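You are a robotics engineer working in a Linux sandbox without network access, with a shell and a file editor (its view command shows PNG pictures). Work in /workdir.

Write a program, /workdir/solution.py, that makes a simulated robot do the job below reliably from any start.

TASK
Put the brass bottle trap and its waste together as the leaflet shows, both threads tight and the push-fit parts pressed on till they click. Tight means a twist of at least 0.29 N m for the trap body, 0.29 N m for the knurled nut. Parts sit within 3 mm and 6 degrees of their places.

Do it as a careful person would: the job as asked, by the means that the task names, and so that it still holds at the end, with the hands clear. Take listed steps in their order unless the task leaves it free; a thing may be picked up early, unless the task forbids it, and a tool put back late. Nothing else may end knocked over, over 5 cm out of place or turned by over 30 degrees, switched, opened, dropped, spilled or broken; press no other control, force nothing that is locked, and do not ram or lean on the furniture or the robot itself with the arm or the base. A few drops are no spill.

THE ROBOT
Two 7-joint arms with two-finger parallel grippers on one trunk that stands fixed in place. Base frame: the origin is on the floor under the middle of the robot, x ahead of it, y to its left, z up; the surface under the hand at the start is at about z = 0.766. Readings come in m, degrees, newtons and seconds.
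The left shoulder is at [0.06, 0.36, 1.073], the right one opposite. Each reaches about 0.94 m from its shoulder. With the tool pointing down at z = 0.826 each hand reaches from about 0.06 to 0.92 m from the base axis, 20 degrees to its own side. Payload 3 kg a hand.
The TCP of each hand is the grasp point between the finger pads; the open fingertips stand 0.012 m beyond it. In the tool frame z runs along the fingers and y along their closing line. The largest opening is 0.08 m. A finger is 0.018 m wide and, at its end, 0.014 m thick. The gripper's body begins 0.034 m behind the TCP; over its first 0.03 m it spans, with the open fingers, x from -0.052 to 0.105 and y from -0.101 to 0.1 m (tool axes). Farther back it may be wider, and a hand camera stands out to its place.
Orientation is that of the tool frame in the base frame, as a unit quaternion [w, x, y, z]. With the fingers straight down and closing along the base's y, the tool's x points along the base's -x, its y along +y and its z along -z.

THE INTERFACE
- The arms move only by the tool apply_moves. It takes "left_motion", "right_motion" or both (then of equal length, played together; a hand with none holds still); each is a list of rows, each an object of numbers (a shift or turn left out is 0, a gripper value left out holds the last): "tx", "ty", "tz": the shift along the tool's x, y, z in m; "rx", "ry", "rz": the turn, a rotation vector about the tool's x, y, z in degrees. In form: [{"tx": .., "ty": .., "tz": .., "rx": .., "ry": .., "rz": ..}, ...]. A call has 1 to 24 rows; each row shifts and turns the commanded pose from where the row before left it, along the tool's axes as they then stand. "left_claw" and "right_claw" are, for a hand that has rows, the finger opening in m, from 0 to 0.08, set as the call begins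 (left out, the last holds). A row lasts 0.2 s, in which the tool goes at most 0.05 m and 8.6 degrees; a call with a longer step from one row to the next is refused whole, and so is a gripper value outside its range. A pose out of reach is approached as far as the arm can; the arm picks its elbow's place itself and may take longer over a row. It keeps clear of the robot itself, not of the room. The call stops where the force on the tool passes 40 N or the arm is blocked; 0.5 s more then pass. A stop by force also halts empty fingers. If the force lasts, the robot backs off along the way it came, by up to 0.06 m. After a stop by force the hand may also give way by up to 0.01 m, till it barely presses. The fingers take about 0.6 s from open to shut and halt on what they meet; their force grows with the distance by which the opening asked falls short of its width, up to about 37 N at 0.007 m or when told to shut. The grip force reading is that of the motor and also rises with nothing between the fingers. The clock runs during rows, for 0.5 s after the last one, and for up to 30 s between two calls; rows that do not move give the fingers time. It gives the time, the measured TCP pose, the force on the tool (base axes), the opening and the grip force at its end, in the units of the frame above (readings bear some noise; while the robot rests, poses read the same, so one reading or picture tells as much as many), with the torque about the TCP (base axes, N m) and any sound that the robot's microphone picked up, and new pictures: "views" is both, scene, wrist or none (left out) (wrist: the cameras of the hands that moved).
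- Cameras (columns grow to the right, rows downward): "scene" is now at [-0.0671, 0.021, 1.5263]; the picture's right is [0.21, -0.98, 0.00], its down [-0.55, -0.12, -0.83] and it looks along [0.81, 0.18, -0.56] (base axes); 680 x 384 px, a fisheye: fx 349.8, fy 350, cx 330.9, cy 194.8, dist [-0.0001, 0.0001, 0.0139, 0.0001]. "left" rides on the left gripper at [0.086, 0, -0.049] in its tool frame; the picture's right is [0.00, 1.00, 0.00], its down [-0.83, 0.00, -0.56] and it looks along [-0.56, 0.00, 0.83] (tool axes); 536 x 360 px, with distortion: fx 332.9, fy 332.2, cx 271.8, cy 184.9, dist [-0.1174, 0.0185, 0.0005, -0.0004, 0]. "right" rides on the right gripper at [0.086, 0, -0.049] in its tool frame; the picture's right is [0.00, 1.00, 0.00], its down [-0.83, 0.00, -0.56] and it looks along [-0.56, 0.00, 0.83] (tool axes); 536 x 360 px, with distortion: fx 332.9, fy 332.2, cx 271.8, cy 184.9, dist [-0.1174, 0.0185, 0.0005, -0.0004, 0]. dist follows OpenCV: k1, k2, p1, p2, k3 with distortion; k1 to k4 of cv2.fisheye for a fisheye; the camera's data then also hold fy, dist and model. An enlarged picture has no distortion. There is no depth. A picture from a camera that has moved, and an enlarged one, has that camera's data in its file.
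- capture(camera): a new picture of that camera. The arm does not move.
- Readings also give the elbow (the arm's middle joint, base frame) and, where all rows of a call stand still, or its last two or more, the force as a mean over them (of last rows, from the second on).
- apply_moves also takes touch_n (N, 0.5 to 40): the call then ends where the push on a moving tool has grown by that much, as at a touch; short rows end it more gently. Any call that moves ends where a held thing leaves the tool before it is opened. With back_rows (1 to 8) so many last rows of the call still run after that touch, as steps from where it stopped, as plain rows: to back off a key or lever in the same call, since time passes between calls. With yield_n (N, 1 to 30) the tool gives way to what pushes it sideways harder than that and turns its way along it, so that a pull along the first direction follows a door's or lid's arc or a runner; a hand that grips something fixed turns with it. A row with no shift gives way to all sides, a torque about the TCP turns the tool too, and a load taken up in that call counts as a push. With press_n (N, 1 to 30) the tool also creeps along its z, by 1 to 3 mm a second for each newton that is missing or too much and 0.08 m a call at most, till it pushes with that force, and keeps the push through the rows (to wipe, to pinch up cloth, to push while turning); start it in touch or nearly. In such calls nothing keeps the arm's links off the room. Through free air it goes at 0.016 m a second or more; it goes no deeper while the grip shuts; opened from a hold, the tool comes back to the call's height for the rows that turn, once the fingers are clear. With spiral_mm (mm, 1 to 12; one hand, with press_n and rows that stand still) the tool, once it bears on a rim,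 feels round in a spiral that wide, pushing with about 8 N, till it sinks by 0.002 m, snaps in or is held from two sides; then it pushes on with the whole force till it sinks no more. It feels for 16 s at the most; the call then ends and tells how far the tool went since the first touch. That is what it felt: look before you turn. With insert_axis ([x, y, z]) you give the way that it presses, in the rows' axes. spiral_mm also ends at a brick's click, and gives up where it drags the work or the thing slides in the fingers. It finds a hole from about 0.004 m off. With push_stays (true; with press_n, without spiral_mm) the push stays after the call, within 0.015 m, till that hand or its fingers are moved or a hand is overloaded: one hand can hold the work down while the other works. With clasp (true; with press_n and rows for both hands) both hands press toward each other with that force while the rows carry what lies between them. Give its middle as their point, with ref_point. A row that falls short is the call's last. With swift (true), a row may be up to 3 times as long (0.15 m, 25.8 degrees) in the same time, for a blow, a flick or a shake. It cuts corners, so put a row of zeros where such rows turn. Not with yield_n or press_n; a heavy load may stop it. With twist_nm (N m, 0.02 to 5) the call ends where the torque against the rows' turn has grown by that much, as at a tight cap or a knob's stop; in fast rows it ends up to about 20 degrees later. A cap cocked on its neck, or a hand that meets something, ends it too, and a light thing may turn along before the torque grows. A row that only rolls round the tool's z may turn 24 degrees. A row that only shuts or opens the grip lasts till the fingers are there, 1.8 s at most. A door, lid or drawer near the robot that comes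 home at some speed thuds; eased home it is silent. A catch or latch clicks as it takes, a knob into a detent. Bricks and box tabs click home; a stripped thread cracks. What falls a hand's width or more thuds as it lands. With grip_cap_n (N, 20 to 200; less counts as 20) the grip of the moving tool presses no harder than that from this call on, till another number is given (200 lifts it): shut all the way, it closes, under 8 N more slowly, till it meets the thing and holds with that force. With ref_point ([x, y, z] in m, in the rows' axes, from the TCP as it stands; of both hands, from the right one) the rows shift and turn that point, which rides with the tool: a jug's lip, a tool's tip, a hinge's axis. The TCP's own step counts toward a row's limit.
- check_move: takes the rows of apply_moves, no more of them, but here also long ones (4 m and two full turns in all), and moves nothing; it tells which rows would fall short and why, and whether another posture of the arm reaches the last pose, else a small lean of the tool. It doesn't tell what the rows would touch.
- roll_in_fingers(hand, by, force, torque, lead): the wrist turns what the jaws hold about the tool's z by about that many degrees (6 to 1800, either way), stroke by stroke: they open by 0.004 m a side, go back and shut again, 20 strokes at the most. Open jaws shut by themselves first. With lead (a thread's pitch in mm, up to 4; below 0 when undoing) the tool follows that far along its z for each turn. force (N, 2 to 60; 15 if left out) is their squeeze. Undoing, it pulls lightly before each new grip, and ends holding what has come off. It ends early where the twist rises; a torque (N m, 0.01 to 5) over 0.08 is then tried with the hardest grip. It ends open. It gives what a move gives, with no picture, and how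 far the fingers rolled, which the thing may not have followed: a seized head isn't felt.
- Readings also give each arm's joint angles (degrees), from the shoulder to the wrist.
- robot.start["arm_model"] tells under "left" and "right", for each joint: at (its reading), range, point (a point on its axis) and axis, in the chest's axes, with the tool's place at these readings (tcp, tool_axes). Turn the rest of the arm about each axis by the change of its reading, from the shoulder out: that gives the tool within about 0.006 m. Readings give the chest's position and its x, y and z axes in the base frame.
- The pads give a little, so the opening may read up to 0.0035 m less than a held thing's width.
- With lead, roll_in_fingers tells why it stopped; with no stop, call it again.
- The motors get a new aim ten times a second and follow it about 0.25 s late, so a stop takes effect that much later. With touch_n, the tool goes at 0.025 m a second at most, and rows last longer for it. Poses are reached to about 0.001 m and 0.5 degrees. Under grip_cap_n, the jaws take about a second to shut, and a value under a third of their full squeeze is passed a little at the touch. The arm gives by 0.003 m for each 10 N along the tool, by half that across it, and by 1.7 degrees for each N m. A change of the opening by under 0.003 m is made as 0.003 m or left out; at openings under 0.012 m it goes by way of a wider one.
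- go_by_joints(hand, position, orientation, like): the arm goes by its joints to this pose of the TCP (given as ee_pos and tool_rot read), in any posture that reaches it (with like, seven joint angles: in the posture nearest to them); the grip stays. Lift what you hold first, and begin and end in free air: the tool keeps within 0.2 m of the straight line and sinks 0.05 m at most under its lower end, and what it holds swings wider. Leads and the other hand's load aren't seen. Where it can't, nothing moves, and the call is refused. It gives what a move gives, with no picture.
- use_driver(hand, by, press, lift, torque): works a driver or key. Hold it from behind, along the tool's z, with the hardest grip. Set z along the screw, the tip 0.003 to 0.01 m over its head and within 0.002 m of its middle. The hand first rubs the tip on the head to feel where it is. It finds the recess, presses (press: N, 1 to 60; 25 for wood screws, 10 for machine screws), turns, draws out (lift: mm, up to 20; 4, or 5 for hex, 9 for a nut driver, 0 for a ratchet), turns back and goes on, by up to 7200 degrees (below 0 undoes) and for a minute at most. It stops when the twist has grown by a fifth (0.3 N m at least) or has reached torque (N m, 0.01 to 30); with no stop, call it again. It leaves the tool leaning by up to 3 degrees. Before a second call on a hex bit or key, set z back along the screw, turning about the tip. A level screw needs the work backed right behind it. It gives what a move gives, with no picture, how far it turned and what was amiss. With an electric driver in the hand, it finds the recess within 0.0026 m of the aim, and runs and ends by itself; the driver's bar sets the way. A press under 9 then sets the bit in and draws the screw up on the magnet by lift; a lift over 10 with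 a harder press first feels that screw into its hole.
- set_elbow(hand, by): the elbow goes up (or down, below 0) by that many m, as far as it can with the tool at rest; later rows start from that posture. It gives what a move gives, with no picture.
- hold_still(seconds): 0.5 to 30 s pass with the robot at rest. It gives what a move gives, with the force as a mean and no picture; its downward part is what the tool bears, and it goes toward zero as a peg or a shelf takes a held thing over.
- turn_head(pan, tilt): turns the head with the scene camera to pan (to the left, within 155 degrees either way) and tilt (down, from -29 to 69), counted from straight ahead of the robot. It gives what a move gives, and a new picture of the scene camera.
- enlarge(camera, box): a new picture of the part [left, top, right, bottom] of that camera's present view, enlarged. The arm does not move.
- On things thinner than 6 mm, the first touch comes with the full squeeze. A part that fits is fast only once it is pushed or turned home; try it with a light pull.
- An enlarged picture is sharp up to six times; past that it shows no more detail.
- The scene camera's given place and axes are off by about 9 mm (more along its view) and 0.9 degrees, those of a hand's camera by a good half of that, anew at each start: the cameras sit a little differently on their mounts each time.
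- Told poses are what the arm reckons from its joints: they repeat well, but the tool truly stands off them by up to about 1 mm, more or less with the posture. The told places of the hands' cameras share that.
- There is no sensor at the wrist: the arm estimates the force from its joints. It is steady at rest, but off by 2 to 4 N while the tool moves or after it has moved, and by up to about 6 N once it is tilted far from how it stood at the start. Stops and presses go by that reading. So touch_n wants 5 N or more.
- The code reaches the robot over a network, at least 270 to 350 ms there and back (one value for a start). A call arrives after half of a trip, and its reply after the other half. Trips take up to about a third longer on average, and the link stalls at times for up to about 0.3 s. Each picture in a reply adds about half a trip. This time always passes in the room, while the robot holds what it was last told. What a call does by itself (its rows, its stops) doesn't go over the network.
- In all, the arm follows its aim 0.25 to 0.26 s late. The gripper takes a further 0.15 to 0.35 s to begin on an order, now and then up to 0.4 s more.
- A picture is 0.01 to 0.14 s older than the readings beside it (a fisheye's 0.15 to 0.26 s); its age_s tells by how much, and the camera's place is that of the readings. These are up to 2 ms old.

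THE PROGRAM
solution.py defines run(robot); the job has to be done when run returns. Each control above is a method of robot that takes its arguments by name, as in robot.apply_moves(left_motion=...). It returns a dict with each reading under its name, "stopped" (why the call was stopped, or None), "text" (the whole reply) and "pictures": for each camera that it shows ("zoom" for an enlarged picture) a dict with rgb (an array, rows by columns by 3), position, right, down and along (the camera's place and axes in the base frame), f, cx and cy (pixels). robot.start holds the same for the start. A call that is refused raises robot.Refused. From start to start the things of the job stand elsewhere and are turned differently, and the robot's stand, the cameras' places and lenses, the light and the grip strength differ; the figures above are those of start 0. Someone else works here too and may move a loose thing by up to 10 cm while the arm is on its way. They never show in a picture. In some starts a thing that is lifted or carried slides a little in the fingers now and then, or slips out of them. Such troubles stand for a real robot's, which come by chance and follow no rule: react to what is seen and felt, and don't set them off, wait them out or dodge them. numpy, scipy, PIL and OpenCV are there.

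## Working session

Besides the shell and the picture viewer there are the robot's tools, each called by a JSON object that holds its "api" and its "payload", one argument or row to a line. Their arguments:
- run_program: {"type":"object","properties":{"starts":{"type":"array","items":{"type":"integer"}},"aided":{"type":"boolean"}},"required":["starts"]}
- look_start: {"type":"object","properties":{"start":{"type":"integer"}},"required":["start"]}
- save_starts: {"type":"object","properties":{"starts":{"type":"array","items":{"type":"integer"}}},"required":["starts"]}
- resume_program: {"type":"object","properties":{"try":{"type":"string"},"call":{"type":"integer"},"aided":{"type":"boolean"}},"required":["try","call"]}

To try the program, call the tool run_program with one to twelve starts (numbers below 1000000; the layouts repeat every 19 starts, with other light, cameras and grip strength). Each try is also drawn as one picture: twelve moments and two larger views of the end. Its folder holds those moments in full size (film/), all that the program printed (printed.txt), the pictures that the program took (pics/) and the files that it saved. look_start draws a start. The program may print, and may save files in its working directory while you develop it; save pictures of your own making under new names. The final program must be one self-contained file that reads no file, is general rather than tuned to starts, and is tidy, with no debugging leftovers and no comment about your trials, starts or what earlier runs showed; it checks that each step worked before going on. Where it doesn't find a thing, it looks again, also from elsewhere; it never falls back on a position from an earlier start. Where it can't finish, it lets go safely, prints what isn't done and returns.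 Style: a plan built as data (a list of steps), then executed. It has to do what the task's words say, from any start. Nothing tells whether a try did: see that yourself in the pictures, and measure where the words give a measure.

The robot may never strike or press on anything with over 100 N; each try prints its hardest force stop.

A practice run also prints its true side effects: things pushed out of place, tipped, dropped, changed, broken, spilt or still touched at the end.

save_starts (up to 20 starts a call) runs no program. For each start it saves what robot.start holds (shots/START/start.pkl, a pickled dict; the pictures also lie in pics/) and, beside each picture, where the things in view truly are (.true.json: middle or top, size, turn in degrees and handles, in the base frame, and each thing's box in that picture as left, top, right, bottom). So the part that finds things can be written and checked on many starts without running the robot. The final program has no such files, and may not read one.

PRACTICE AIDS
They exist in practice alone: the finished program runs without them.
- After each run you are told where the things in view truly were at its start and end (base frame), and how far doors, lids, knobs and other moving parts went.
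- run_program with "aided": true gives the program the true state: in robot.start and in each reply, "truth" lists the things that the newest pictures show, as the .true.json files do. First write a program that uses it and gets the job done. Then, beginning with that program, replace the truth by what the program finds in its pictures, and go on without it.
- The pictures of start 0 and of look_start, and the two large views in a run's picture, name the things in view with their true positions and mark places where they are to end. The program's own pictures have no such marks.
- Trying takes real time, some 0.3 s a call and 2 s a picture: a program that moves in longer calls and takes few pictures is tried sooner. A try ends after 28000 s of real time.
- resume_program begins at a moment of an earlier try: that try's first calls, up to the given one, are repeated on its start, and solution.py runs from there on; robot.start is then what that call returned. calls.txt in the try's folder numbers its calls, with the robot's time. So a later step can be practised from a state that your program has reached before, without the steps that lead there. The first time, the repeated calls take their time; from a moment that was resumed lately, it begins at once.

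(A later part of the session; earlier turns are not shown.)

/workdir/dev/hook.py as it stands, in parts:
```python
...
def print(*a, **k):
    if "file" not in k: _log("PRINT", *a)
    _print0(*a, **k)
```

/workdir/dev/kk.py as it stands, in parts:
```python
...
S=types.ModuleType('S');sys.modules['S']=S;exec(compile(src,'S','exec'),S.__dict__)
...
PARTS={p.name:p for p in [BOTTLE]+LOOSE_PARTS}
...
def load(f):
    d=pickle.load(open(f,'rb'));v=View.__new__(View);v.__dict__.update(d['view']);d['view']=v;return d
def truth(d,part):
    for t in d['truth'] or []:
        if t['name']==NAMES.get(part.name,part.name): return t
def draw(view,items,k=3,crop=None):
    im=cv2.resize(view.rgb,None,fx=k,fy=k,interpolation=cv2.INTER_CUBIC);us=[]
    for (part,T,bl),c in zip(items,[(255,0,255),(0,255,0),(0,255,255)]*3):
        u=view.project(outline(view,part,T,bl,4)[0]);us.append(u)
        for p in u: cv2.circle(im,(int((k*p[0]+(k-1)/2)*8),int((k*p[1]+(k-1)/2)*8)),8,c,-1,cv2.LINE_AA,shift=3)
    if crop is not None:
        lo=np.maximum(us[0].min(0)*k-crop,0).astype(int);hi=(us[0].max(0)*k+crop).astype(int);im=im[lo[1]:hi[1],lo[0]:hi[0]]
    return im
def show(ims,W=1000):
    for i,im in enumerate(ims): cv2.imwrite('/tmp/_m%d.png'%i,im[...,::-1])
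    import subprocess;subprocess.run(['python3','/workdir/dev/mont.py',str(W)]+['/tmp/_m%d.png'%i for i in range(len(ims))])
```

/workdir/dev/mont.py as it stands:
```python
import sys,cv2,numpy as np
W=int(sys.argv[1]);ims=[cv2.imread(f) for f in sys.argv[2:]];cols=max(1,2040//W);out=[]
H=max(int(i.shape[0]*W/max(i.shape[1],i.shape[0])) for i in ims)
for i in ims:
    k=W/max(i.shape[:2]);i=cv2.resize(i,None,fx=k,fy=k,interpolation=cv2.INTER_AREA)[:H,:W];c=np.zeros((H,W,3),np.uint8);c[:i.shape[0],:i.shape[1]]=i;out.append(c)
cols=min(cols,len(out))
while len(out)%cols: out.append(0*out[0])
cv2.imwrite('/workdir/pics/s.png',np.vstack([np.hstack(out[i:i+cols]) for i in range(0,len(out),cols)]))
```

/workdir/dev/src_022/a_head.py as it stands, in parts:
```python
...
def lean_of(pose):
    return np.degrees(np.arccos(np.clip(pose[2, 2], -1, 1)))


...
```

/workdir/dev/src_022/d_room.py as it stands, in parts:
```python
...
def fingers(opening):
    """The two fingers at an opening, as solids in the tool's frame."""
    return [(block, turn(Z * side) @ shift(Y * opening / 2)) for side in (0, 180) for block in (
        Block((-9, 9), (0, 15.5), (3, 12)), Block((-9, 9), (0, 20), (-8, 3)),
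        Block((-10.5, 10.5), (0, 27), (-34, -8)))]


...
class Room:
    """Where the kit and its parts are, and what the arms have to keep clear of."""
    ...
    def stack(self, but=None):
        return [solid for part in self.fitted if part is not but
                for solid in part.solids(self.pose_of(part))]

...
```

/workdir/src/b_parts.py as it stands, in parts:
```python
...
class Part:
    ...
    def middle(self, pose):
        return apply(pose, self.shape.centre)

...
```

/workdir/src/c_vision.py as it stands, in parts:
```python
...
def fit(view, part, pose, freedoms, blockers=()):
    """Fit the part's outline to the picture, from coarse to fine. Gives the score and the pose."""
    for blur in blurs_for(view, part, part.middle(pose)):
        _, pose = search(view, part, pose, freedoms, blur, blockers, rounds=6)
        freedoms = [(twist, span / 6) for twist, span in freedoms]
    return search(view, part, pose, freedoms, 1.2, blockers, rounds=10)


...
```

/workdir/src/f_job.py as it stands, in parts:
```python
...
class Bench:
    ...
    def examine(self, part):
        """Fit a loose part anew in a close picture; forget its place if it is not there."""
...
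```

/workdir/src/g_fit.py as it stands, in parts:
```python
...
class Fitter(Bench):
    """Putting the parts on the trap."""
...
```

```bash
cd /workdir; for s in 3 5 6 7 8 9; do echo "--- $s"; dev/sm.sh 023_start$s | tail -n +5 | cut -c1-1800; done; grep -E "EXAMINE|INSPECT|SURVEY|DEV|PRESSED" runs/023_start6/log.txt | cut -c1-210 | tail -n +11
```

```text
--- 3
[32 t64 c71] black seal: E.75 E.72 L.60(0.6) LU.66(0.8,2d) <<46 DEV off-centre [0.26 3.09 0.  ]>> L.51(0.4) I.62(l24.4,h78.4) L.55(0.7) PRESS False L.57(0.5) I.65(l14.5,h74.9) L.60(0.6) PRESS True L.61(0.1) I.66(l0.0,h66.9) 
[69 t175 c95] hands clear: <<70 put the trap body on the bottle; screw the trap body tight; put the in>> 70   185 END cpu 95 real 532
--- 5
[32 t69 c76] black seal: E.75 E.73 <<45 DEV drop hover 0.00 at [0.   0.   0.12]>> <<48 it slipped out of the fingers>> L.57(0.4) I.60(l0.0,h68.3) L.58(0.1) I.65(l0.0,h68.6) 
[52 t132 c91] hands clear: <<53 put the trap body on the bottle; screw the trap body tight; put the in>> 53   148 END cpu 91 real 409
--- 6
[32 t68 c76] black seal: E.76 E.73 <<46 DEV drop carry 0.31 at [-0.02  0.04  0.12]>> <<49 it slipped out of the fingers>> L.56(0.5) I.53!None L.59(0.6) I.57!None E.67 E.71 E.66 E.70 <<75 the fingers met something on their way down>> E.69 E.70 <<83 the fingers met something on their way down>> E.66 E.69 <<91 the fingers met something on their way down>> E.67 E.61 <<99 the fingers met something on their way down>> E.78 E.72 <<112 DEV drop carry 0.33 at [0.   0.03 0.12]>> <<115 it slipped out of the fingers>> L.55(1.3) I.44!None L.61(0.9) I.83(l81.3,h56.2) L.61(0.1) I.56(l74.3,h58.2) <<121 it does not go down to its seat>> E.79 E.57 E.53 E.66 E.58 E.62 E.51!None E.75!None E.69!None <<155 no hand gets at it>> L.51(0.5) I.36!None L.62(0.6) I.81(l81.4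,h54.9) L.61(0.1) I.56(l81.7,h57.8) <<160 it does not go down to its seat>> E.74 E.68 E.86 E.69 <<177 it slipped out of the fingers>> L.59(0.7) I.56!None L.56(0.6) I.53!None E.77 E.76 E.78 <<207 DEV drop carry 0.56 at [-0.1  -0.    0.12]>> (thud) <<210 it slipped out of the fingers>> L.54(0.8) I.48!None L.61(1.1) I.56!None E.78 E.76 <<230 the force on the tool passed its limit at 40 N (the readings are from >> E.79 E.76 <<244 DEV drop hover 0.00 at [0.   0.   0.12]>> <<247 it slipped out of the fingers>> L.60(0.9) I.65(l13.5,h75.2) L.59(0.1) I.65(l13.0,h74.8) L.62(0.6) PRESS True L.63(0.2) I.71(l0.0,h67.5) 
[260 t726 c380] hands clear: <<261 put the trap body on the bottle; screw the trap body tight; put the in>> 261   735 END cpu 380 real 1539
--- 7
[32 t66 c75] black seal: E.75 E.72 L.59(0.1) LU.69(1.9,1d) <<46 DEV off-centre [ 2.43 -1.84  0.  ]>> L.61(0.2) I.72(l20.8,h76.4) L.62(0.3) PRESS True L.62(0.2) I.72(l0.0,h68.2) 
[63 t157 c91] hands clear: <<64 put the trap body on the bottle; screw the trap body tight; put the in>> 64   167 END cpu 92 real 478
--- 8
[32 t66 c78] black seal: E.74 E.71 <<45 DEV drop hover 0.00 at [ 0.   -0.    0.12]>> <<48 it slipped out of the fingers>> L.54(0.1) I.63(l21.3,h77.1) L.54(0.2) I.63(l20.0,h75.5) L.54(0.2) PRESS True L.57(0.2) I.66(l0.0,h68.6) 
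[62 t158 c97] hands clear: <<63 put the trap body on the bottle; screw the trap body tight; put the in>> 63   167 END cpu 98 real 471
--- 9
[32 t67 c80] black seal: E.77 E.74 <<46 DEV drop carry 0.27 at [-0.01  0.03  0.12]>> <<49 it slipped out of the fingers>> L.53(0.5) I.46(l82.2,h57.4) L.53(0.1) I.46!None L.63(0.9) I.62(l82.5,h59.5) <<55 it does not go down to its seat>> E.63 E.62 E.69 E.66 E.67 <<82 it had to be laid down flat first>> E.78 E.78 E.76 L.64(0.5) LU.73(1.3,1d) <<99 DEV off-centre [ 0.5  -2.89  0.  ]>> L.62(0.5) I.78(l26.5,h77.4) L.60(1.0) PRESS True L.64(0.3) I.72(l0.0,h67.9) 
[115 t271 c134] hands clear: <<116 put the trap body on the bottle; screw the trap body tight; put the in>> 116   280 END cpu 135 real 666
  35   104 EXAMINE black seal 0.75 0.76 mid [627.44 258.23 785.1 ] lean 0.0 head 0.0 foot 782.6 TRUE [0.628, 0.26, 0.785] yaw -90.0 tilt 0 z [0.783, 0.788]
  37   107 EXAMINE black seal 0.72 0.73 mid [627.14 258.32 785.1 ] lean 0.0 head 0.0 foot 782.6 TRUE [0.628, 0.26, 0.785] yaw -90.0 tilt 0 z [0.783, 0.788]
  46   124 PRINT DEV drop carry 0.31 at [-0.02  0.04  0.12]
  52   133 INSPECT black seal 0.53 0.28 0.23 0.21 0.16 0.16 None  TRUE [0.648, 0.195, 0.785] yaw 167.0 tilt 163 z [0.773, 0.797]
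  54   142 INSPECT black seal 0.57 0.35 0.24 0.24 0.23 0.23 None  TRUE [0.648, 0.195, 0.785] yaw 167.0 tilt 163 z [0.773, 0.797]
  60   154 SURVEY black seal mid [642.24 192.04 787.54] lean 24.0 head 97.6 foot 785.3
  60   154 SURVEY hair catcher mid [715.51   8.76 792.6 ] lean 0.0 head 0.0 foot 774.6
  63   190 EXAMINE black seal 0.49 0.48 0.24 0.29 0.20 0.48 0.28 0.34 0.67 mid [641.25 192.23 787.54] lean 24.0 head 92.2 foot 785.3 TRUE [0.648, 0.195, 0.785] yaw 167.0 tilt 163 z [0.773, 0.797]
  65   194 EXAMINE black seal 0.39 0.33 0.39 0.35 0.30 0.34 0.23 0.30 0.38 0.30 0.34 0.71 mid [647.87 193.66 784.17] lean 16.6 head 97.2 foot 781.8 TRUE [0.648, 0.195, 0.785] yaw 167.0 tilt 163 z [0.773, 0.797]
  69   204 EXAMINE black seal 0.66 0.60 mid [647.28 192.83 784.17] lean 16.6 head 102.2 foot 781.8 TRUE [0.648, 0.195, 0.785] yaw 167.0 tilt 163 z [0.773, 0.797]
  71   207 EXAMINE black seal 0.68 0.70 mid [647.58 193.55 784.17] lean 16.6 head 98.4 foot 781.8 TRUE [0.648, 0.195, 0.785] yaw 167.0 tilt 163 z [0.773, 0.797]
  77   218 EXAMINE black seal 0.66 0.69 mid [647.38 193.03 784.17] lean 16.6 head 97.2 foot 781.8 TRUE [0.648, 0.195, 0.785] yaw 167.0 tilt 163 z [0.773, 0.797]
  79   220 EXAMINE black seal 0.67 0.70 mid [647.58 193.07 784.17] lean 16.6 head 97.0 foot 781.8 TRUE [0.648, 0.195, 0.785] yaw 167.0 tilt 163 z [0.773, 0.797]
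  85   230 EXAMINE black seal 0.66 0.60 mid [647.48 192.97 784.17] lean 16.6 head 102.0 foot 781.8 TRUE [0.648, 0.195, 0.785] yaw 167.0 tilt 163 z [0.773, 0.797]
  87   232 EXAMINE black seal 0.69 0.69 mid [647.57 193.94 784.17] lean 16.6 head 96.7 foot 781.8 TRUE [0.648, 0.195, 0.785] yaw 167.0 tilt 163 z [0.773, 0.797]
  93   243 EXAMINE black seal 0.66 0.67 mid [648.07 193.2  784.17] lean 16.6 head 102.8 foot 781.8 TRUE [0.648, 0.195, 0.785] yaw 167.0 tilt 163 z [0.773, 0.797]
  95   245 EXAMINE black seal 0.59 0.61 mid [647.11 194.18 784.17] lean 16.6 head 99.3 foot 781.8 TRUE [0.648, 0.195, 0.785] yaw 167.0 tilt 163 z [0.773, 0.797]
 101   257 EXAMINE black seal 0.76 0.78 mid [647.69 194.24 784.17] lean 16.6 head 101.7 foot 781.8 TRUE [0.648, 0.195, 0.785] yaw 167.0 tilt 163 z [0.773, 0.797]
 103   260 EXAMINE black seal 0.71 0.72 mid [647.41 193.89 784.17] lean 16.6 head 98.2 foot 781.8 TRUE [0.648, 0.195, 0.785] yaw 167.0 tilt 163 z [0.773, 0.797]
 112   278 PRINT DEV drop carry 0.33 at [0.   0.03 0.12]
 118   287 INSPECT black seal 0.44 0.24 0.31 0.25 0.32 0.23 None  TRUE [0.679, 0.151, 0.83] yaw 6.0 tilt 96 z [0.792, 0.867]
 120   296 INSPECT black seal 0.83 0.52 0.36 0.24 0.23 0.23 mid [675.08 149.75 831.18] lean 81.3 head 158.2 foot 830.8 height 56.2 TRUE [0.679, 0.151, 0.83] yaw 6.0 tilt 96 z [0.792, 0.867]
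 121   296 INSPECT black seal 0.56 0.50 0.36 0.23 0.25 0.21 mid [677.95 152.83 833.43] lean 74.3 head 98.7 foot 832.8 height 58.2 TRUE [0.679, 0.151, 0.83] yaw 6.0 tilt 96 z [0.792, 0.867]
 124   312 EXAMINE black seal 0.31 0.58 0.48 0.58 0.58 0.79 mid [692.76 153.32 811.04] lean 80.0 head 91.5 foot 810.6 TRUE [0.679, 0.151, 0.83] yaw 6.0 tilt 96 z [0.792, 0.867]
 126   320 EXAMINE black seal 0.54 0.40 0.26 0.41 0.28 0.57 mid [685.53 156.72 811.04] lean 80.0 head 91.7 foot 810.6 TRUE [0.679, 0.151, 0.83] yaw 6.0 tilt 96 z [0.792, 0.867]
 128   323 EXAMINE black seal 0.45 0.45 0.25 0.19 0.41 0.26 0.15 0.53 mid [688.88 161.2  811.91] lean 76.8 head 101.0 foot 811.3 TRUE [0.679, 0.151, 0.83] yaw 6.0 tilt 96 z [0.792, 0.867]
 131   330 EXAMINE black seal 0.43 0.66 0.22 0.20 0.65 0.12 0.14 0.60 mid [684.55 154.9  811.04] lean 80.0 head 92.8 foot 810.6 TRUE [0.679, 0.151, 0.83] yaw 6.0 tilt 96 z [0.792, 0.867]
 133   334 EXAMINE black seal 0.55 0.36 0.18 0.16 0.54 0.18 0.23 0.58 mid [690.3  156.83 811.04] lean 80.0 head 94.4 foot 810.6 TRUE [0.679, 0.151, 0.83] yaw 6.0 tilt 96 z [0.792, 0.867]
 136   341 EXAMINE black seal 0.62 0.59 mid [684.74 155.69 811.04] lean 80.0 head 93.0 foot 810.6 TRUE [0.679, 0.151, 0.83] yaw 6.0 tilt 96 z [0.792, 0.867]
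 138   343 EXAMINE black seal 0.46 0.45 0.24 0.46 0.26 0.51 None TRUE [0.679, 0.151, 0.83] yaw 6.0 tilt 96 z [0.792, 0.867]
 145   352 SURVEY black seal mid [ 563.97 -157.88  787.34] lean 50.0 head -0.7 foot 785.7
 145   352 SURVEY hair catcher mid [715.86   8.1  792.6 ] lean 0.0 head 0.0 foot 774.6
 147   386 EXAMINE black seal 0.46 0.75 None TRUE [0.679, 0.151, 0.83] yaw 6.0 tilt 96 z [0.792, 0.867]
 153   393 SURVEY black seal mid [566.33 170.31 787.34] lean 50.0 head -1.5 foot 785.7
 153   393 SURVEY hair catcher mid [715.86   8.21 792.6 ] lean 0.0 head 0.0 foot 774.6
 155   427 EXAMINE black seal 0.44 0.69 None TRUE [0.679, 0.151, 0.83] yaw 6.0 tilt 96 z [0.792, 0.867]
 157   431 INSPECT black seal 0.36 0.31 0.32 0.32 0.16 0.21 None  TRUE [0.679, 0.151, 0.83] yaw 6.0 tilt 96 z [0.792, 0.867]
 159   441 INSPECT black seal 0.81 0.54 0.36 0.24 0.27 0.21 mid [678.17 152.42 829.92] lean 81.4 head 138.5 foot 829.5 height 54.9 TRUE [0.679, 0.151, 0.83] yaw 6.0 tilt 96 z [0.792, 0.867]
 160   441 INSPECT black seal 0.56 0.53 0.34 0.22 0.23 0.23 mid [677.46 150.79 832.73] lean 81.7 head 105.1 foot 832.4 height 57.8 TRUE [0.679, 0.151, 0.83] yaw 6.0 tilt 96 z [0.792, 0.867]
 162   457 EXAMINE black seal 0.60 0.74 mid [677.53 149.99 832.73] lean 81.7 head 96.6 foot 832.4 TRUE [0.679, 0.151, 0.83] yaw 6.0 tilt 96 z [0.792, 0.867]
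 164   459 EXAMINE black seal 0.42 0.30 0.30 0.38 0.37 0.68 mid [681.28 150.06 825.98] lean 84.3 head 22.9 foot 825.7 TRUE [0.679, 0.151, 0.83] yaw 6.0 tilt 96 z [0.792, 0.867]
 167   468 EXAMINE black seal 0.63 0.86 mid [681.45 149.85 825.98] lean 84.3 head 23.0 foot 825.7 TRUE [0.679, 0.151, 0.83] yaw 6.0 tilt 96 z [0.792, 0.867]
 169   470 EXAMINE black seal 0.63 0.69 mid [681.87 149.9  825.98] lean 84.3 head 23.4 foot 825.7 TRUE [0.679, 0.151, 0.83] yaw 6.0 tilt 96 z [0.792, 0.867]
 181   503 INSPECT black seal 0.56 0.35 0.20 0.21 0.24 0.17 None  TRUE [0.488, 0.128, 0.768] yaw -8.0 tilt 180 z [0.766, 0.771]
 183   513 INSPECT black seal 0.53 0.29 0.30 0.22 0.23 0.19 None  TRUE [0.488, 0.128, 0.768] yaw -8.0 tilt 180 z [0.766, 0.771]
 189   525 SURVEY black seal mid [468.07 123.75 792.24] lean 80.0 head -170.4 foot 791.8
 189   525 SURVEY hair catcher mid [715.23   7.62 792.6 ] lean 0.0 head 0.0 foot 774.6
 192   561 EXAMINE black seal 0.26 0.77 0.47 0.35 0.77 0.47 0.38 0.77 mid [487.22 126.08 768.1 ] lean 0.0 head 0.0 foot 765.6 TRUE [0.488, 0.128, 0.768] yaw -8.0 tilt 180 z [0.766, 0.771]
 195   568 EXAMINE black seal 0.76 0.76 mid [487.46 126.74 768.1 ] lean 0.0 head 0.0 foot 765.6 TRUE [0.488, 0.128, 0.768] yaw -8.0 tilt 180 z [0.766, 0.771]
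 197   571 EXAMINE black seal 0.77 0.78 mid [487.03 126.72 768.1 ] lean 0.0 head 0.0 foot 765.6 TRUE [0.488, 0.128, 0.768] yaw -8.0 tilt 180 z [0.766, 0.771]
 207   590 PRINT DEV drop carry 0.56 at [-0.1  -0.    0.12]
 213   598 INSPECT black seal 0.48 0.32 0.28 0.25 0.25 0.16 None  TRUE [0.596, 0.122, 0.777] yaw -61.0 tilt 180 z [0.775, 0.78]
 215   607 INSPECT black seal 0.56 0.28 0.31 0.26 0.24 0.24 None  TRUE [0.596, 0.122, 0.777] yaw -61.0 tilt 180 z [0.775, 0.78]
 221   618 SURVEY black seal mid [594.82 121.48 777.1 ] lean 0.0 head 0.0 foot 774.6
 221   618 SURVEY hair catcher mid [716.15   8.91 792.6 ] lean 0.0 head 0.0 foot 774.6
 224   655 EXAMINE black seal 0.78 0.77 mid [595.35 119.94 777.1 ] lean 0.0 head 0.0 foot 774.6 TRUE [0.596, 0.122, 0.777] yaw -61.0 tilt 180 z [0.775, 0.78]
 226   657 EXAMINE black seal 0.76 0.63 mid [596.03 120.4  777.1 ] lean 0.0 head 0.0 foot 774.6 TRUE [0.596, 0.122, 0.777] yaw -61.0 tilt 180 z [0.775, 0.78]
 234   671 EXAMINE black seal 0.78 0.79 mid [595.14 119.97 777.1 ] lean 0.0 head 0.0 foot 774.6 TRUE [0.596, 0.122, 0.777] yaw -61.0 tilt 180 z [0.775, 0.78]
 236   673 EXAMINE black seal 0.75 0.76 mid [595.7  120.02 777.1 ] lean 0.0 head 0.0 foot 774.6 TRUE [0.596, 0.122, 0.777] yaw -61.0 tilt 180 z [0.775, 0.78]
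 244   690 PRINT DEV drop hover 0.00 at [0.   0.   0.12]
 250   698 INSPECT black seal 0.49 0.63 0.64 0.65 0.63 0.58 mid [682.98 122.13 852.23] lean 13.5 head -58.1 foot 849.8 height 75.2 TRUE [0.683, 0.125, 0.853] yaw 36.0 tilt 165 z [0.841, 0.865]
 251   698 INSPECT black seal 0.56 0.64 0.65 0.63 0.16 0.19 mid [683.33 122.14 851.83] lean 13.0 head -79.1 foot 849.4 height 74.8 TRUE [0.683, 0.125, 0.853] yaw 36.0 tilt 165 z [0.841, 0.865]
 259   726 PRESSED black seal True
 260   726 INSPECT black seal 0.71 0.69 0.69 0.41 0.21 0.21 mid [682.86 123.35 844.61] lean 0.0 head -79.1 foot 842.1 height 67.5 TRUE [0.683, 0.125, 0.843] yaw 37.0 tilt 180 z [0.841, 0.846]
```

```bash
cd /workdir; awk '($1>=71 && $1<=75) || ($1>=101 && $1<=109) || ($1>=169 && $1<=178) || ($1>=226 && $1<=231) || ($1>=236 && $1<=241)' runs/023_start6/log.txt | grep -v EXAMINE | cut -c1-260; ls runs/023_start6 | grep ^v | tr '\n' ' '
```

```text
  72   209     apply l 1  [623.7 205.5 819.9] y-91.9 l16.6 F [-3.0, -1.1, -0.1] M [0.09, -0.15, 0.11] w19.9 q [ -6  30  19 122  16  27 -95]  
  73   211     apply l 6 {'touch_n': 7} [623.9 198.5 798.7] y-91.9 l16.6 F [-1.4, -0.1, 1.0] M [0.15, 0.14, 0.19] w19.9 q [ -5  33  19 121  15  25 -95]  
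  74   214     apply l 6 {'touch_n': 7} [624.1 198.4 791.2] y-91.7 l16.6 F [-3.6, 1.8, 3.4] M [0.1, 0.02, 0.19] w19.7 q [ -5  34  19 121  15  24 -95]  
  75   215     apply l 1  [623.5 205.3 819.4] y-91.7 l16.6 F [-1.4, -0.8, -1.2] M [0.11, -0.11, -0.01] w19.9 q [ -6  30  19 122  15  27 -95]  
  75   215 PRINT Trying to put the black seal on the bottle: the fingers met something on their way down
 102   260     apply l 2  [666.4 192.4 824.8] y57.7 l16.5 F [-1.7, -1.1, -1.4] M [-0.04, 0.15, 0.07] w19.9 q [ 24  34 -11 111  38  36  40]  
 104   262     apply l 1  [665.8 191.3 825. ] y53.9 l16.4 F [-2.2, 0.6, 0.0] M [-0.12, 0.04, 0.02] w19.9 q [ 24  34 -11 110  37  38  38]  
 105   264     apply l 6 {'touch_n': 7} [666.5 184.  802.9] y54.1 l16.4 F [-3.0, 0.1, 2.5] M [0.02, -0.08, 0.25] w19.9 q [ 23  37  -9 109  38  36  37]  
 106   266     apply l 6 {'touch_n': 7} [666.  184.  798.4] y54.1 l16.5 F [-2.8, -1.0, 2.1] M [0.23, -0.08, 0.15] w19.9 q [ 23  37  -9 109  39  35  37] stopped in row 6 (left hand): the force on the tool changed by as much 
 107   267     apply l 3 {'touch_n': 7} [666.2 184.1 798.3] y53.9 l16.5 F [-5.0, -1.3, 7.5] M [0.25, -0.11, 0.1] w19.9 q [ 23  38  -9 109  39  35  36]  
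 108   270     apply l 1 {'grip_cap_n': 20, '_claw': 0.0} [667.2 185.2 797.9] y53.8 l16.6 F [-1.8, 2.4, 5.4] M [0.17, 0.22, -0.06] w4.8 q [ 23  38  -9 109  39  36  36]  
 109   272     apply l 3  [666.  183.8 825. ] y53.8 l16.6 F [-1.1, -0.6, -2.0] M [-0.13, 0.08, -0.14] w4.8 q [ 24  34 -10 110  37  38  38]  
 170   472     apply l 1  [685.3 147.4 886.5] y0.7 l0.1 F [-1.6, -1.5, -0.6] M [-0.07, 0.04, 0.03] w19.9 q [ 20  32  -1 102   1  47  19]  
 171   476     apply l 14 {'touch_n': 7} [685.3 147.9 860.3] y0.7 l0.1 F [-1.0, -1.4, -1.5] M [-0.01, 0.08, 0.0] w19.9 q [ 20  34  -1 102   1  44  19]  
 172   482     apply l 1 {'grip_cap_n': 20, '_claw': 0.0} [684.5 146.2 860.5] y0.2 l0.3 F [-4.7, -1.5, -0.2] M [-0.19, -0.04, -0.19] w10.1 q [ 20  34  -1 102   0  44  19]  
 173   484     apply l 3  [685.4 147.2 890.3] y0.7 l0.0 F [-1.9, -0.3, -0.8] M [-0.04, 0.02, 0.04] w5.5 q [ 20  32  -1 102   1  47  19]  
 174   487     apply l 2  [684.9 147.7 946.3] y0.7 l0.0 F [-1.5, -0.9, -2.1] M [-0.02, -0.03, -0.08] w5.5 q [ 20  27  -1 100   0  53  19]  
 175   489     go_by l 0  [513.4 141.4 946.6] y-49.9 l0.0 F [-0.6, -0.4, -0.1] M [0.0, 0.08, 0.03] w5.5 q [ 18   3   8 135  -1  42 -24]  
 176   490     apply l 3  [513.4 141.1 847.1] y-49.8 l0.1 F [-2.9, -1.3, -1.2] M [-0.06, -0.13, 0.07] w5.5 q [ 18  16   7 137  -4  28 -21]  
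 177   496     apply l 22 {'touch_n': 7} [474.9 108.5 785.7] y-50.1 l0.3 F [-2.7, -0.8, -0.3] M [-0.03, -0.14, -0.17] w0.0 q [ 26  23   4 139  -6  18 -14] stopped in row 22 (left hand): the force on the tool changed by as muc 
 177   496 PRINT Trying to put the black seal on the bottle: it slipped out of the fingers
 178   497     apply l 1 {'_claw': 0.01} [474.9 108.6 785.8] y-50.1 l0.3 F [-2.8, -0.7, -0.4] M [-0.05, -0.13, -0.17] w10.1 q [ 26  23   4 139  -6  18 -14]  
 227   659     apply l 1  [582.9 139.8 815.4] y-144.8 l0.1 F [-4.4, -0.1, -1.1] M [-0.14, -0.33, -0.02] w19.0 q [  -4   31   26  122  -24   32 -105]  
 228   661     apply l 6 {'touch_n': 7} [583.4 139.7 792.4] y-144.8 l0.2 F [-2.9, 0.1, 2.6] M [-0.05, -0.08, 0.13] w19.0 q [  -2   34   24  121  -27   30 -104]  
 229   663     apply l 6 {'touch_n': 7} [583.3 139.7 786.7] y-145.0 l0.1 F [-4.8, 0.2, 6.1] M [0.0, -0.15, 0.05] w18.7 q [  -2   34   23  121  -27   30 -104]  
 230   664     apply l 1 {'grip_cap_n': 20, '_claw': 0.0} [583.3 139.6 786.7] y-145.0 l0.1 F [-2.9, 0.5, 1.0] M [-0.14, -0.23, -0.09] w9.6 q [  -2   34   23  121  -27   30 -104] stopped in row 1 (left hand): the force on the tool passed its limit a 
 230   664 PRINT Trying to put the black seal on the bottle: the left hand was stopped: stopped in row 1 (left hand): the force on the tool passed its limit at 40 N (the readings are from after the stop); the commanded pose is now the measured one
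 231   665     apply l 1 {'_claw': 0.0196} [583.1 139.7 786.7] y-145.0 l0.1 F [-3.1, 0.2, 0.6] M [-0.12, -0.2, -0.1] w19.4 q [  -2   34   23  121  -27   30 -104]  
 237   675     apply l 1  [582.7 139.4 815.8] y-145.0 l0.1 F [-1.0, -1.4, 0.7] M [0.0, -0.03, -0.03] w19.4 q [  -4   31   26  122  -25   32 -105]  
 238   677     apply l 6 {'touch_n': 7} [582.8 139.2 792.6] y-145.0 l0.1 F [-2.0, -0.5, 0.1] M [-0.08, -0.2, 0.2] w19.4 q [  -3   34   24  121  -27   30 -104]  
 239   679     apply l 6 {'touch_n': 7} [582.6 139.3 786.9] y-145.0 l0.1 F [-3.7, -1.2, 5.7] M [0.08, -0.06, 0.17] w19.4 q [  -2   34   24  121  -27   30 -103]  
 240   681     apply l 1 {'grip_cap_n': 20, '_claw': 0.0} [582.8 139.2 786.9] y-144.8 l0.0 F [-1.9, 0.2, 4.6] M [-0.06, -0.14, 0.07] w4.8 q [  -2   34   24  121  -27   30 -103]  
 241   683     apply l 3  [582.3 139.6 814.5] y-144.8 l0.0 F [-2.1, -0.7, -2.0] M [-0.11, 0.04, -0.11] w5.0 q [  -4   31   26  122  -25   32 -105]  
v0029_survey.jpg v0030_survey.jpg v0031_survey.jpg v0032_survey.jpg v0035_examine.jpg v0037_examine.jpg v0052_inspect.jpg v0054_inspect.jpg v0057_survey.jpg v0058_survey.jpg v0059_survey.jpg v0060_survey.jpg v0063_examine.jpg v0065_examine.jpg v0069_examine.jpg v0071_examine.jpg v0077_examine.jpg v0079_examine.jpg v0085_examine.jpg v0087_examine.jpg v0093_examine.jpg v0095_examine.jpg v0101_examine.jpg v0103_examine.jpg v0118_inspect.jpg v0120_inspect.jpg v0121_inspect.jpg v0124_examine.jpg v0126_examine.jpg v0128_examine.jpg v0131_examine.jpg v0133_examine.jpg v0136_examine.jpg v0138_examine.jpg v0142_survey.jpg v0143_survey.jpg v0144_survey.jpg v0145_survey.jpg v0147_examine.jpg v0150_survey.jpg v0151_survey.jpg v0152_survey.jpg v0153_survey.jpg v0155_examine.jpg v0157_inspect.jpg v0159_inspect.jpg v0160_inspect.jpg v0162_examine.jpg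 v0164_examine.jpg v0167_examine.jpg v0169_examine.jpg v0181_inspect.jpg v0183_inspect.jpg v0186_survey.jpg v0187_survey.jpg v0188_survey.jpg v0189_survey.jpg v0192_examine.jpg v0195_examine.jpg v0197_examine.jpg v0213_inspect.jpg v0215_inspect.jpg v0218_survey.jpg v0219_survey.jpg v0220_survey.jpg v0221_survey.jpg v0224_examine.jpg v0226_examine.jpg v0234_examine.jpg v0236_examine.jpg v0250_inspect.jpg v0251_inspect.jpg v0260_inspect.jpg 
```

```bash
cd /workdir/dev; cat > t_exam.py <<'E'
from kk import *
import sys,time
cv2.setNumThreads(1)
class H:
    def __init__(s,st,v): s.st=st;s.v=v
    def solids(s): return [(a,s.st['tool']@p) for a,p in fingers(s.st['width'])]
    def look(s,*a): return s.v
ims=[]
for f in sorted(sum([glob.glob('/workdir/runs/%s_examine.pkl'%a) for a in sys.argv[1].split(',')],[])):
    d=load(f);part=PARTS[d['part']];v=d['view'];t=truth(d,part);st=d['state']
    if not hasattr(v,'grey'): continue
    if len(sys.argv)>2 and sys.argv[2] not in ('all','show') and not any(n in part.name for n in sys.argv[2].split(',')): continue
    b=Fitter.__new__(Fitter);b.room=Room(st['kit']);b.room.fitted={PARTS[a]:T for a,T in st['fitted'].items()};b.room.loose={PARTS[a]:T for a,T in st['loose'].items()};b.hand=H(st,v);b.misses=[]
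    b.fallen={part} if 'fallen' in sys.argv else set()
    g=b.room.loose[part];sc=[]
    def ff(*a,**k):
        h=fit(*a,**k);sc.append(h);return h
    S.fit=ff;t0=time.time();T=b.examine(part)
    P=lambda T:None if T is None else '%s l%.0f'%((part.middle(T)*1e3).round(1),lean_of(T))
    print(f[14:-12],part.name[:6],'%.1fs'%(time.time()-t0),'guess',P(g),'->',P(T),'was',P(d['result']),'TRUE',t and (t['centre'],t['tilt']),'%.2f'%max(h[0] for h in sc),flush=True)
    if 'v' in sys.argv:
        for h in sc: print('     %.2f'%h[0],P(h[1]))
    if 'show' in sys.argv: ims.append(draw(v,[(part,g if T is None else T,b.room.stack())],2))
if ims: show(ims,1400)
E
python3 t_exam.py '023_start6/k012*,023_start6/k013*' show fallen v
```

```text
023_start6/k0124 black  2.2s guess [678.  152.8 833.4] l74 -> [692.8 153.3 811. ] l80 was [692.8 153.3 811. ] l80 TRUE ([0.679, 0.151, 0.83], 96) 0.79
     0.31 [677.4 147.7 833.4] l74
     0.58 [692.7 153.4 811. ] l80
     0.48 [683.6 153.4 811. ] l80
     0.58 [692.7 153.3 811. ] l80
     0.58 [692.8 153.3 811. ] l80
     0.79 [706.  159.3 771.4] l83
023_start6/k0126 black  1.3s guess [692.8 153.3 811. ] l80 -> [685.5 156.7 811. ] l80 was [685.5 156.7 811. ] l80 TRUE ([0.679, 0.151, 0.83], 96) 0.57
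     0.54 [685.5 156.7 811. ] l80
     0.40 [684.2 160.1 811. ] l80
     0.26 [678.  143.5 811. ] l80
     0.41 [682.8 160.  811. ] l80
     0.28 [678.4 139.8 811. ] l80
     0.57 [686.7 159.7 802.2] l79
023_start6/k0128 black  1.8s guess [685.5 156.7 811. ] l80 -> [688.9 161.2 811.9] l77 was [688.9 161.2 811.9] l77 TRUE ([0.679, 0.151, 0.83], 96) 0.53
     0.45 [685.6 159.9 811. ] l80
     0.45 [685.6 160.  811. ] l80
     0.25 [667.8 145.  811. ] l80
     0.19 [657.7 124.5 811. ] l80
     0.41 [685.9 160.5 811. ] l80
     0.26 [668.6 144.4 811. ] l80
     0.15 [657.2 127.2 811. ] l80
     0.53 [688.9 161.2 811.9] l77
023_start6/k0131 black  2.0s guess [688.9 161.2 811.9] l77 -> [684.5 154.9 811. ] l80 was [684.5 154.9 811. ] l80 TRUE ([0.679, 0.151, 0.83], 96) 0.66
     0.43 [689.2 154.5 811.9] l77
     0.66 [685.  154.9 811. ] l80
     0.22 [670.9 147.8 811. ] l80
     0.20 [680.5 161.1 811. ] l80
     0.65 [684.5 154.9 811. ] l80
     0.12 [669.9 145.5 811. ] l80
     0.14 [680.3 159.5 811. ] l80
     0.60 [686.8 155.  806.1] l82
023_start6/k0133 black  1.6s guess [684.5 154.9 811. ] l80 -> [690.3 156.8 811. ] l80 was [690.3 156.8 811. ] l80 TRUE ([0.679, 0.151, 0.83], 96) 0.58
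     0.55 [690.3 156.8 811. ] l80
     0.36 [675.8 156.  811. ] l80
     0.18 [650.2 138.4 811. ] l80
     0.16 [674.9 146.1 811. ] l80
     0.54 [689.2 156.8 811. ] l80
     0.18 [650.2 138.6 811. ] l80
     0.23 [682.5 145.  811. ] l80
     0.58 [689.2 154.5 819.5] l80
023_start6/k0136 black  0.3s guess [690.3 156.8 811. ] l80 -> [684.7 155.7 811. ] l80 was [684.7 155.7 811. ] l80 TRUE ([0.679, 0.151, 0.83], 96) 0.62
     0.62 [684.7 155.7 811. ] l80
     0.59 [683.6 154.3 811.2] l83
023_start6/k0138 black  1.5s guess [684.7 155.7 811. ] l80 -> None was None TRUE ([0.679, 0.151, 0.83], 96) 0.51
     0.46 [687.2 159.5 811. ] l80
     0.45 [685.5 160.1 811. ] l80
     0.24 [667.9 145.3 811. ] l80
     0.46 [685.6 160.2 811. ] l80
     0.26 [668.3 144.4 811. ] l80
     0.51 [688.7 161.4 809. ] l78
```

View /workdir/pics/s.png

```text
read_image /workdir/pics/s.png failed: ret.returncode=1, ret.stderr=b'convert: the picture is 1400x6524 pixels; each side may be at most 4096\n'
```

```bash
cd /workdir/dev; cat mont.py; cd ../runs/023_start6; python3 ../../dev/mont.py 700 v0118_inspect.jpg v0120_inspect.jpg v0121_inspect.jpg v0124_examine.jpg v0131_examine.jpg v0167_examine.jpg
```

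```text
import sys,cv2,numpy as np
W=int(sys.argv[1]);ims=[cv2.imread(f) for f in sys.argv[2:]];cols=max(1,2040//W);out=[]
H=max(int(i.shape[0]*W/max(i.shape[1],i.shape[0])) for i in ims)
for i in ims:
    k=W/max(i.shape[:2]);i=cv2.resize(i,None,fx=k,fy=k,interpolation=cv2.INTER_AREA)[:H,:W];c=np.zeros((H,W,3),np.uint8);c[:i.shape[0],:i.shape[1]]=i;out.append(c)
cols=min(cols,len(out))
while len(out)%cols: out.append(0*out[0])
cv2.imwrite('/workdir/pics/s.png',np.vstack([np.hstack(out[i:i+cols]) for i in range(0,len(out),cols)]))
```

View /workdir/pics/s.png

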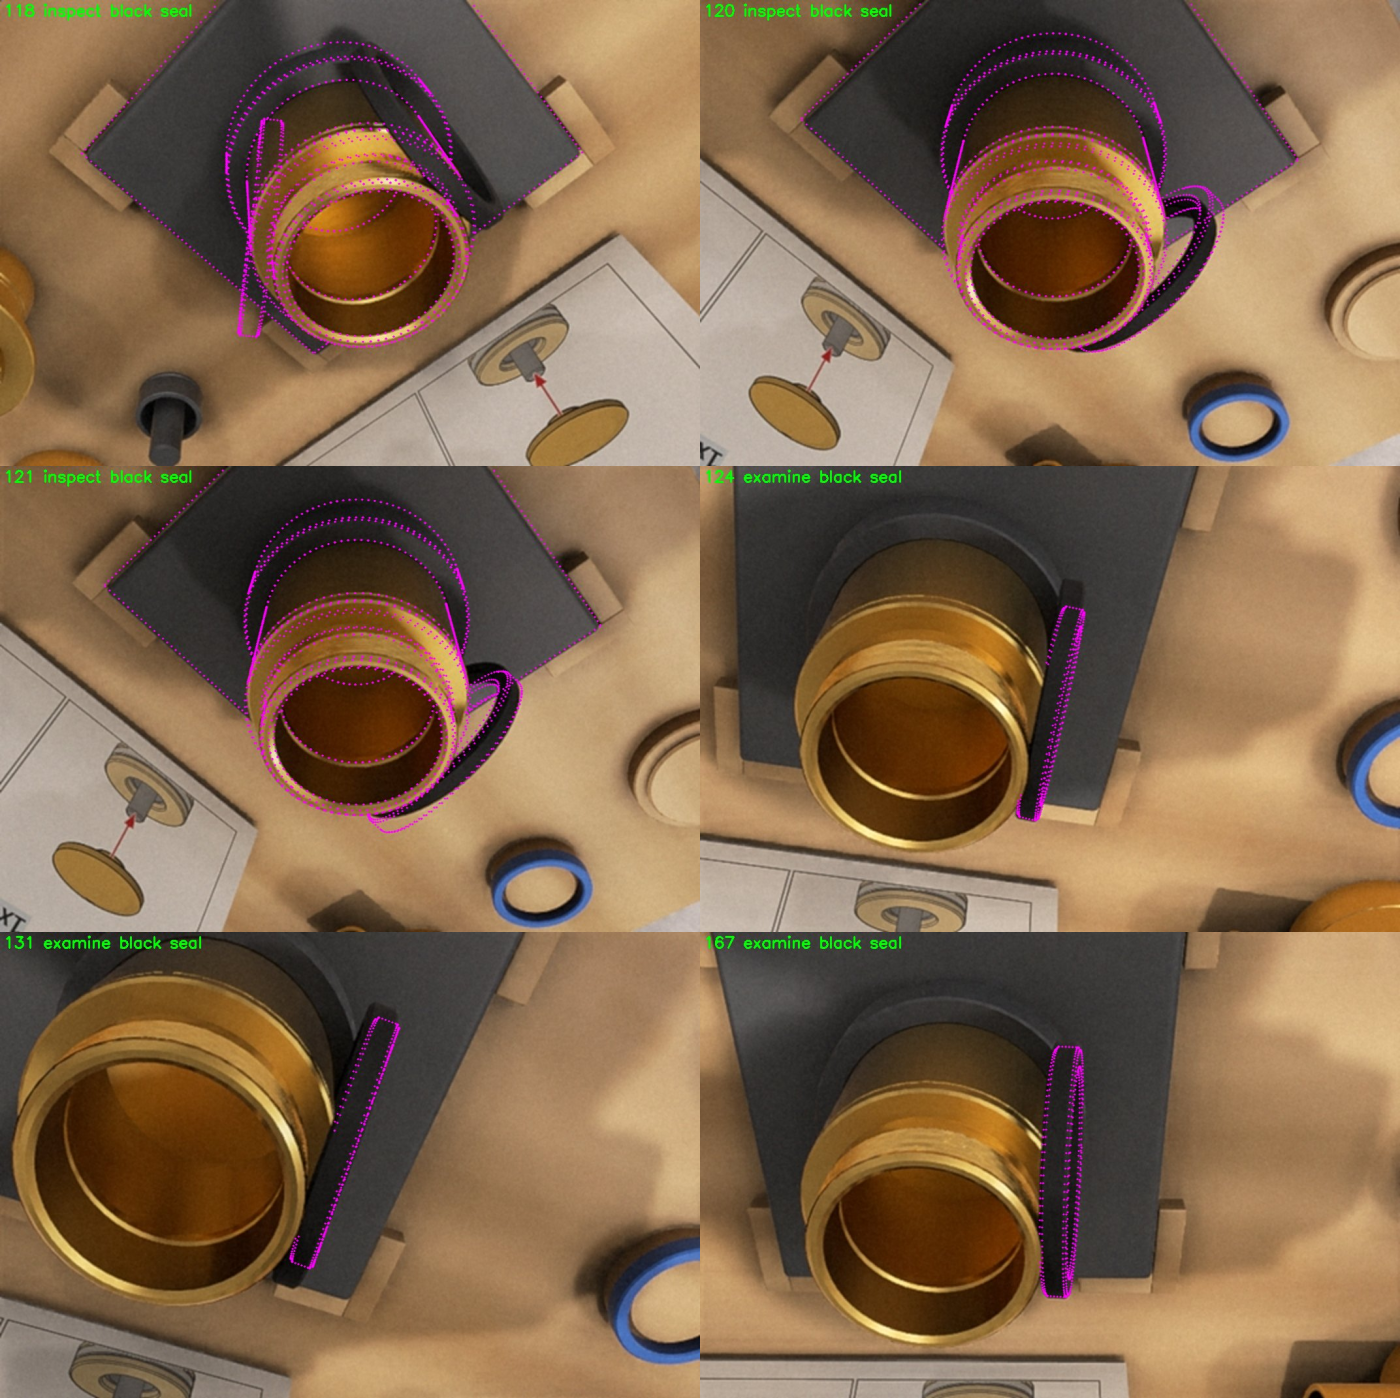

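```bash
cd /workdir; for r in 022_start120 022_start121 022_start122 021_start3 023_start3 023_start5; do grep -B3 "grip_cap_n': 20," runs/$r/log.txt | grep -v "^--" | cut -c1-150 | grep -B1 grip_cap | grep -v "^--" | cut -c1-140; grep -E "EXAMINE (black|white)" runs/$r/log.txt | sed 's/.*EXAMINE//; s/ [0-9. ]* mid/ mid/' | cut -c1-80 | awk 'NR%2==0'; done
```

```text
  40   136     apply l 2 {'touch_n': 7} [616.2 239.  798.3] y-35.0 l0.2 F [-1.9, -0.8, -1.9] M [0.09, -0.08, -0.06] w18.6 q [ 12  30   0 122
  41   140     apply l 1 {'grip_cap_n': 20, '_claw': 0.0} [615.7 238.9 798.4] y-35.0 l0.0 F [-2.5, -1.1, -2.1] M [0.14, -0.11, -0.04] w4.8 q
 279   899     apply l 2 {'touch_n': 7} [ 614.8 -102.   798.1] y-64.9 l0.1 F [-0.8, -0.5, -3.4] M [0.12, -0.04, -0.08] w24.0 q [ 40  51  -1 
 280   903     apply l 1 {'grip_cap_n': 20, '_claw': 0.0} [ 614.4 -101.6  798.1] y-64.9 l0.2 F [-2.0, -0.3, -3.8] M [0.09, 0.02, -0.03] w9.3
 black seal mid [629.83 258.52 785.3 ] lean 0.0 head 0.0 foot 782.8 TRUE [0.628,
 white seal mid [635.85 -91.94 785.8 ] lean 0.0 head 0.0 foot 782.8 TRUE [0.635,
  40   107     apply l 2 {'touch_n': 7} [512.1 140.6 798.4] y-39.8 l0.2 F [-0.7, -1.7, -0.5] M [0.2, 0.05, -0.17] w18.5 q [ 19  23   6 136  
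  41   110     apply l 1 {'grip_cap_n': 20, '_claw': 0.0} [511.6 141.2 798.5] y-39.8 l0.1 F [-0.4, -1.9, -1.0] M [0.18, 0.01, -0.02] w5.0 q 
 311   954     apply r 2 {'touch_n': 7} [ 551.6 -203.6  798.7] y55.0 l0.0 F [1.5, 1.3, 1.0] M [-0.31, -0.05, -0.01] w22.8 q [ 11  24   6 133
 312   956     apply r 1 {'grip_cap_n': 20, '_claw': 0.0} [ 551.7 -203.6  798.9] y55.0 l0.0 F [1.2, 1.3, 0.6] M [-0.3, -0.1, -0.02] w8.9 q [
 black seal mid [526.94 158.8  785.5 ] lean 0.0 head 0.0 foot 783.0 TRUE [0.528,
 white seal mid [ 531.91 -190.16  786.  ] lean 0.0 head 0.0 foot 783.0 TRUE [0.5
  47   125     apply l 2 {'touch_n': 7} [599.6 196.  798.3] y54.9 l0.1 F [-0.8, -1.2, 1.3] M [0.04, 0.03, -0.2] w19.2 q [ 33  30 -15 123  16
  48   128     apply l 1 {'grip_cap_n': 20, '_claw': 0.0} [599.  196.4 798.6] y55.0 l0.1 F [-1.4, 0.1, 1.8] M [-0.08, 0.0, -0.05] w4.8 q [ 3
 307   940     apply r 2 {'touch_n': 7} [ 601.1 -155.7  798.5] y50.1 l0.1 F [0.0, -1.7, -0.1] M [0.24, 0.01, -0.1] w24.0 q [ 17  31   3 120 
 308   943     apply r 1 {'grip_cap_n': 20, '_claw': 0.0} [ 600.5 -155.7  798.6] y50.1 l0.1 F [0.7, -1.5, 0.0] M [0.27, 0.04, -0.11] w9.0 q 
 black seal mid [579.61 209.61 785.5 ] lean 0.0 head 0.0 foot 783.0 TRUE [0.578,
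 black seal mid [579.82 209.93 785.5 ] lean 0.0 head 0.0 foot 783.0 TRUE [0.578,
 white seal mid [ 582.65 -140.55  786.  ] lean 0.0 head 0.0 foot 783.0 TRUE [0.5
  40   110     apply l 2 {'touch_n': 7} [512.5  94.5 798.7] y-44.9 l0.2 F [-0.8, -0.8, 0.6] M [0.02, -0.39, 0.17] w19.2 q [ 22  25   8 131  
  41   112     apply l 1 {'grip_cap_n': 20, '_claw': 0.0} [512.2  94.1 798.9] y-44.9 l0.3 F [-1.0, -1.1, -0.2] M [0.01, -0.23, 0.06] w4.8 q 
 269   654     apply r 2 {'touch_n': 7} [ 551.  -255.   798.3] y49.8 l0.2 F [-1.7, 0.2, 0.9] M [-0.06, -0.07, -0.12] w22.9 q [ -3  23  13 13
 270   656     apply r 1 {'grip_cap_n': 20, '_claw': 0.0} [ 550.9 -255.   798.3] y49.8 l0.3 F [-1.8, 0.4, 0.7] M [-0.06, -0.04, -0.09] w8.9 
 black seal mid [529.13 110.98 785.8 ] lean 0.0 head 0.0 foot 783.3 TRUE [0.528,
 white seal mid [ 532.87 -239.48  786.3 ] lean 0.0 head 0.0 foot 783.3 TRUE [0.5
  41   111     apply l 4 {'touch_n': 7} [512.7  93.3 798.5] y-44.8 l0.2 F [0.3, -1.2, 0.8] M [0.24, -0.12, -0.09] w19.2 q [ 22  25   8 131  
  42   113     apply l 1 {'grip_cap_n': 20, '_claw': 0.0} [512.5  93.2 798.7] y-44.8 l0.2 F [0.1, -1.1, 0.4] M [0.08, -0.14, -0.13] w4.8 q [
 black seal mid [529.2  110.05 785.8 ] lean 0.0 head 0.0 foot 783.3 TRUE [0.528,
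  41   116     apply l 4 {'touch_n': 7} [612.8 141.7 798.2] y-40.1 l0.1 F [-0.5, -1.4, 0.3] M [0.23, 0.07, 0.12] w18.6 q [ 18  33   3 117  -
  42   117     apply l 1 {'grip_cap_n': 20, '_claw': 0.0} [612.8 141.7 798.3] y-40.1 l0.0 F [-0.4, -1.1, 0.6] M [0.16, 0.11, 0.04] w5.1 q [ 
 black seal mid [627.56 160.13 785.1 ] lean 0.0 head 0.0 foot 782.6 TRUE [0.628,
```

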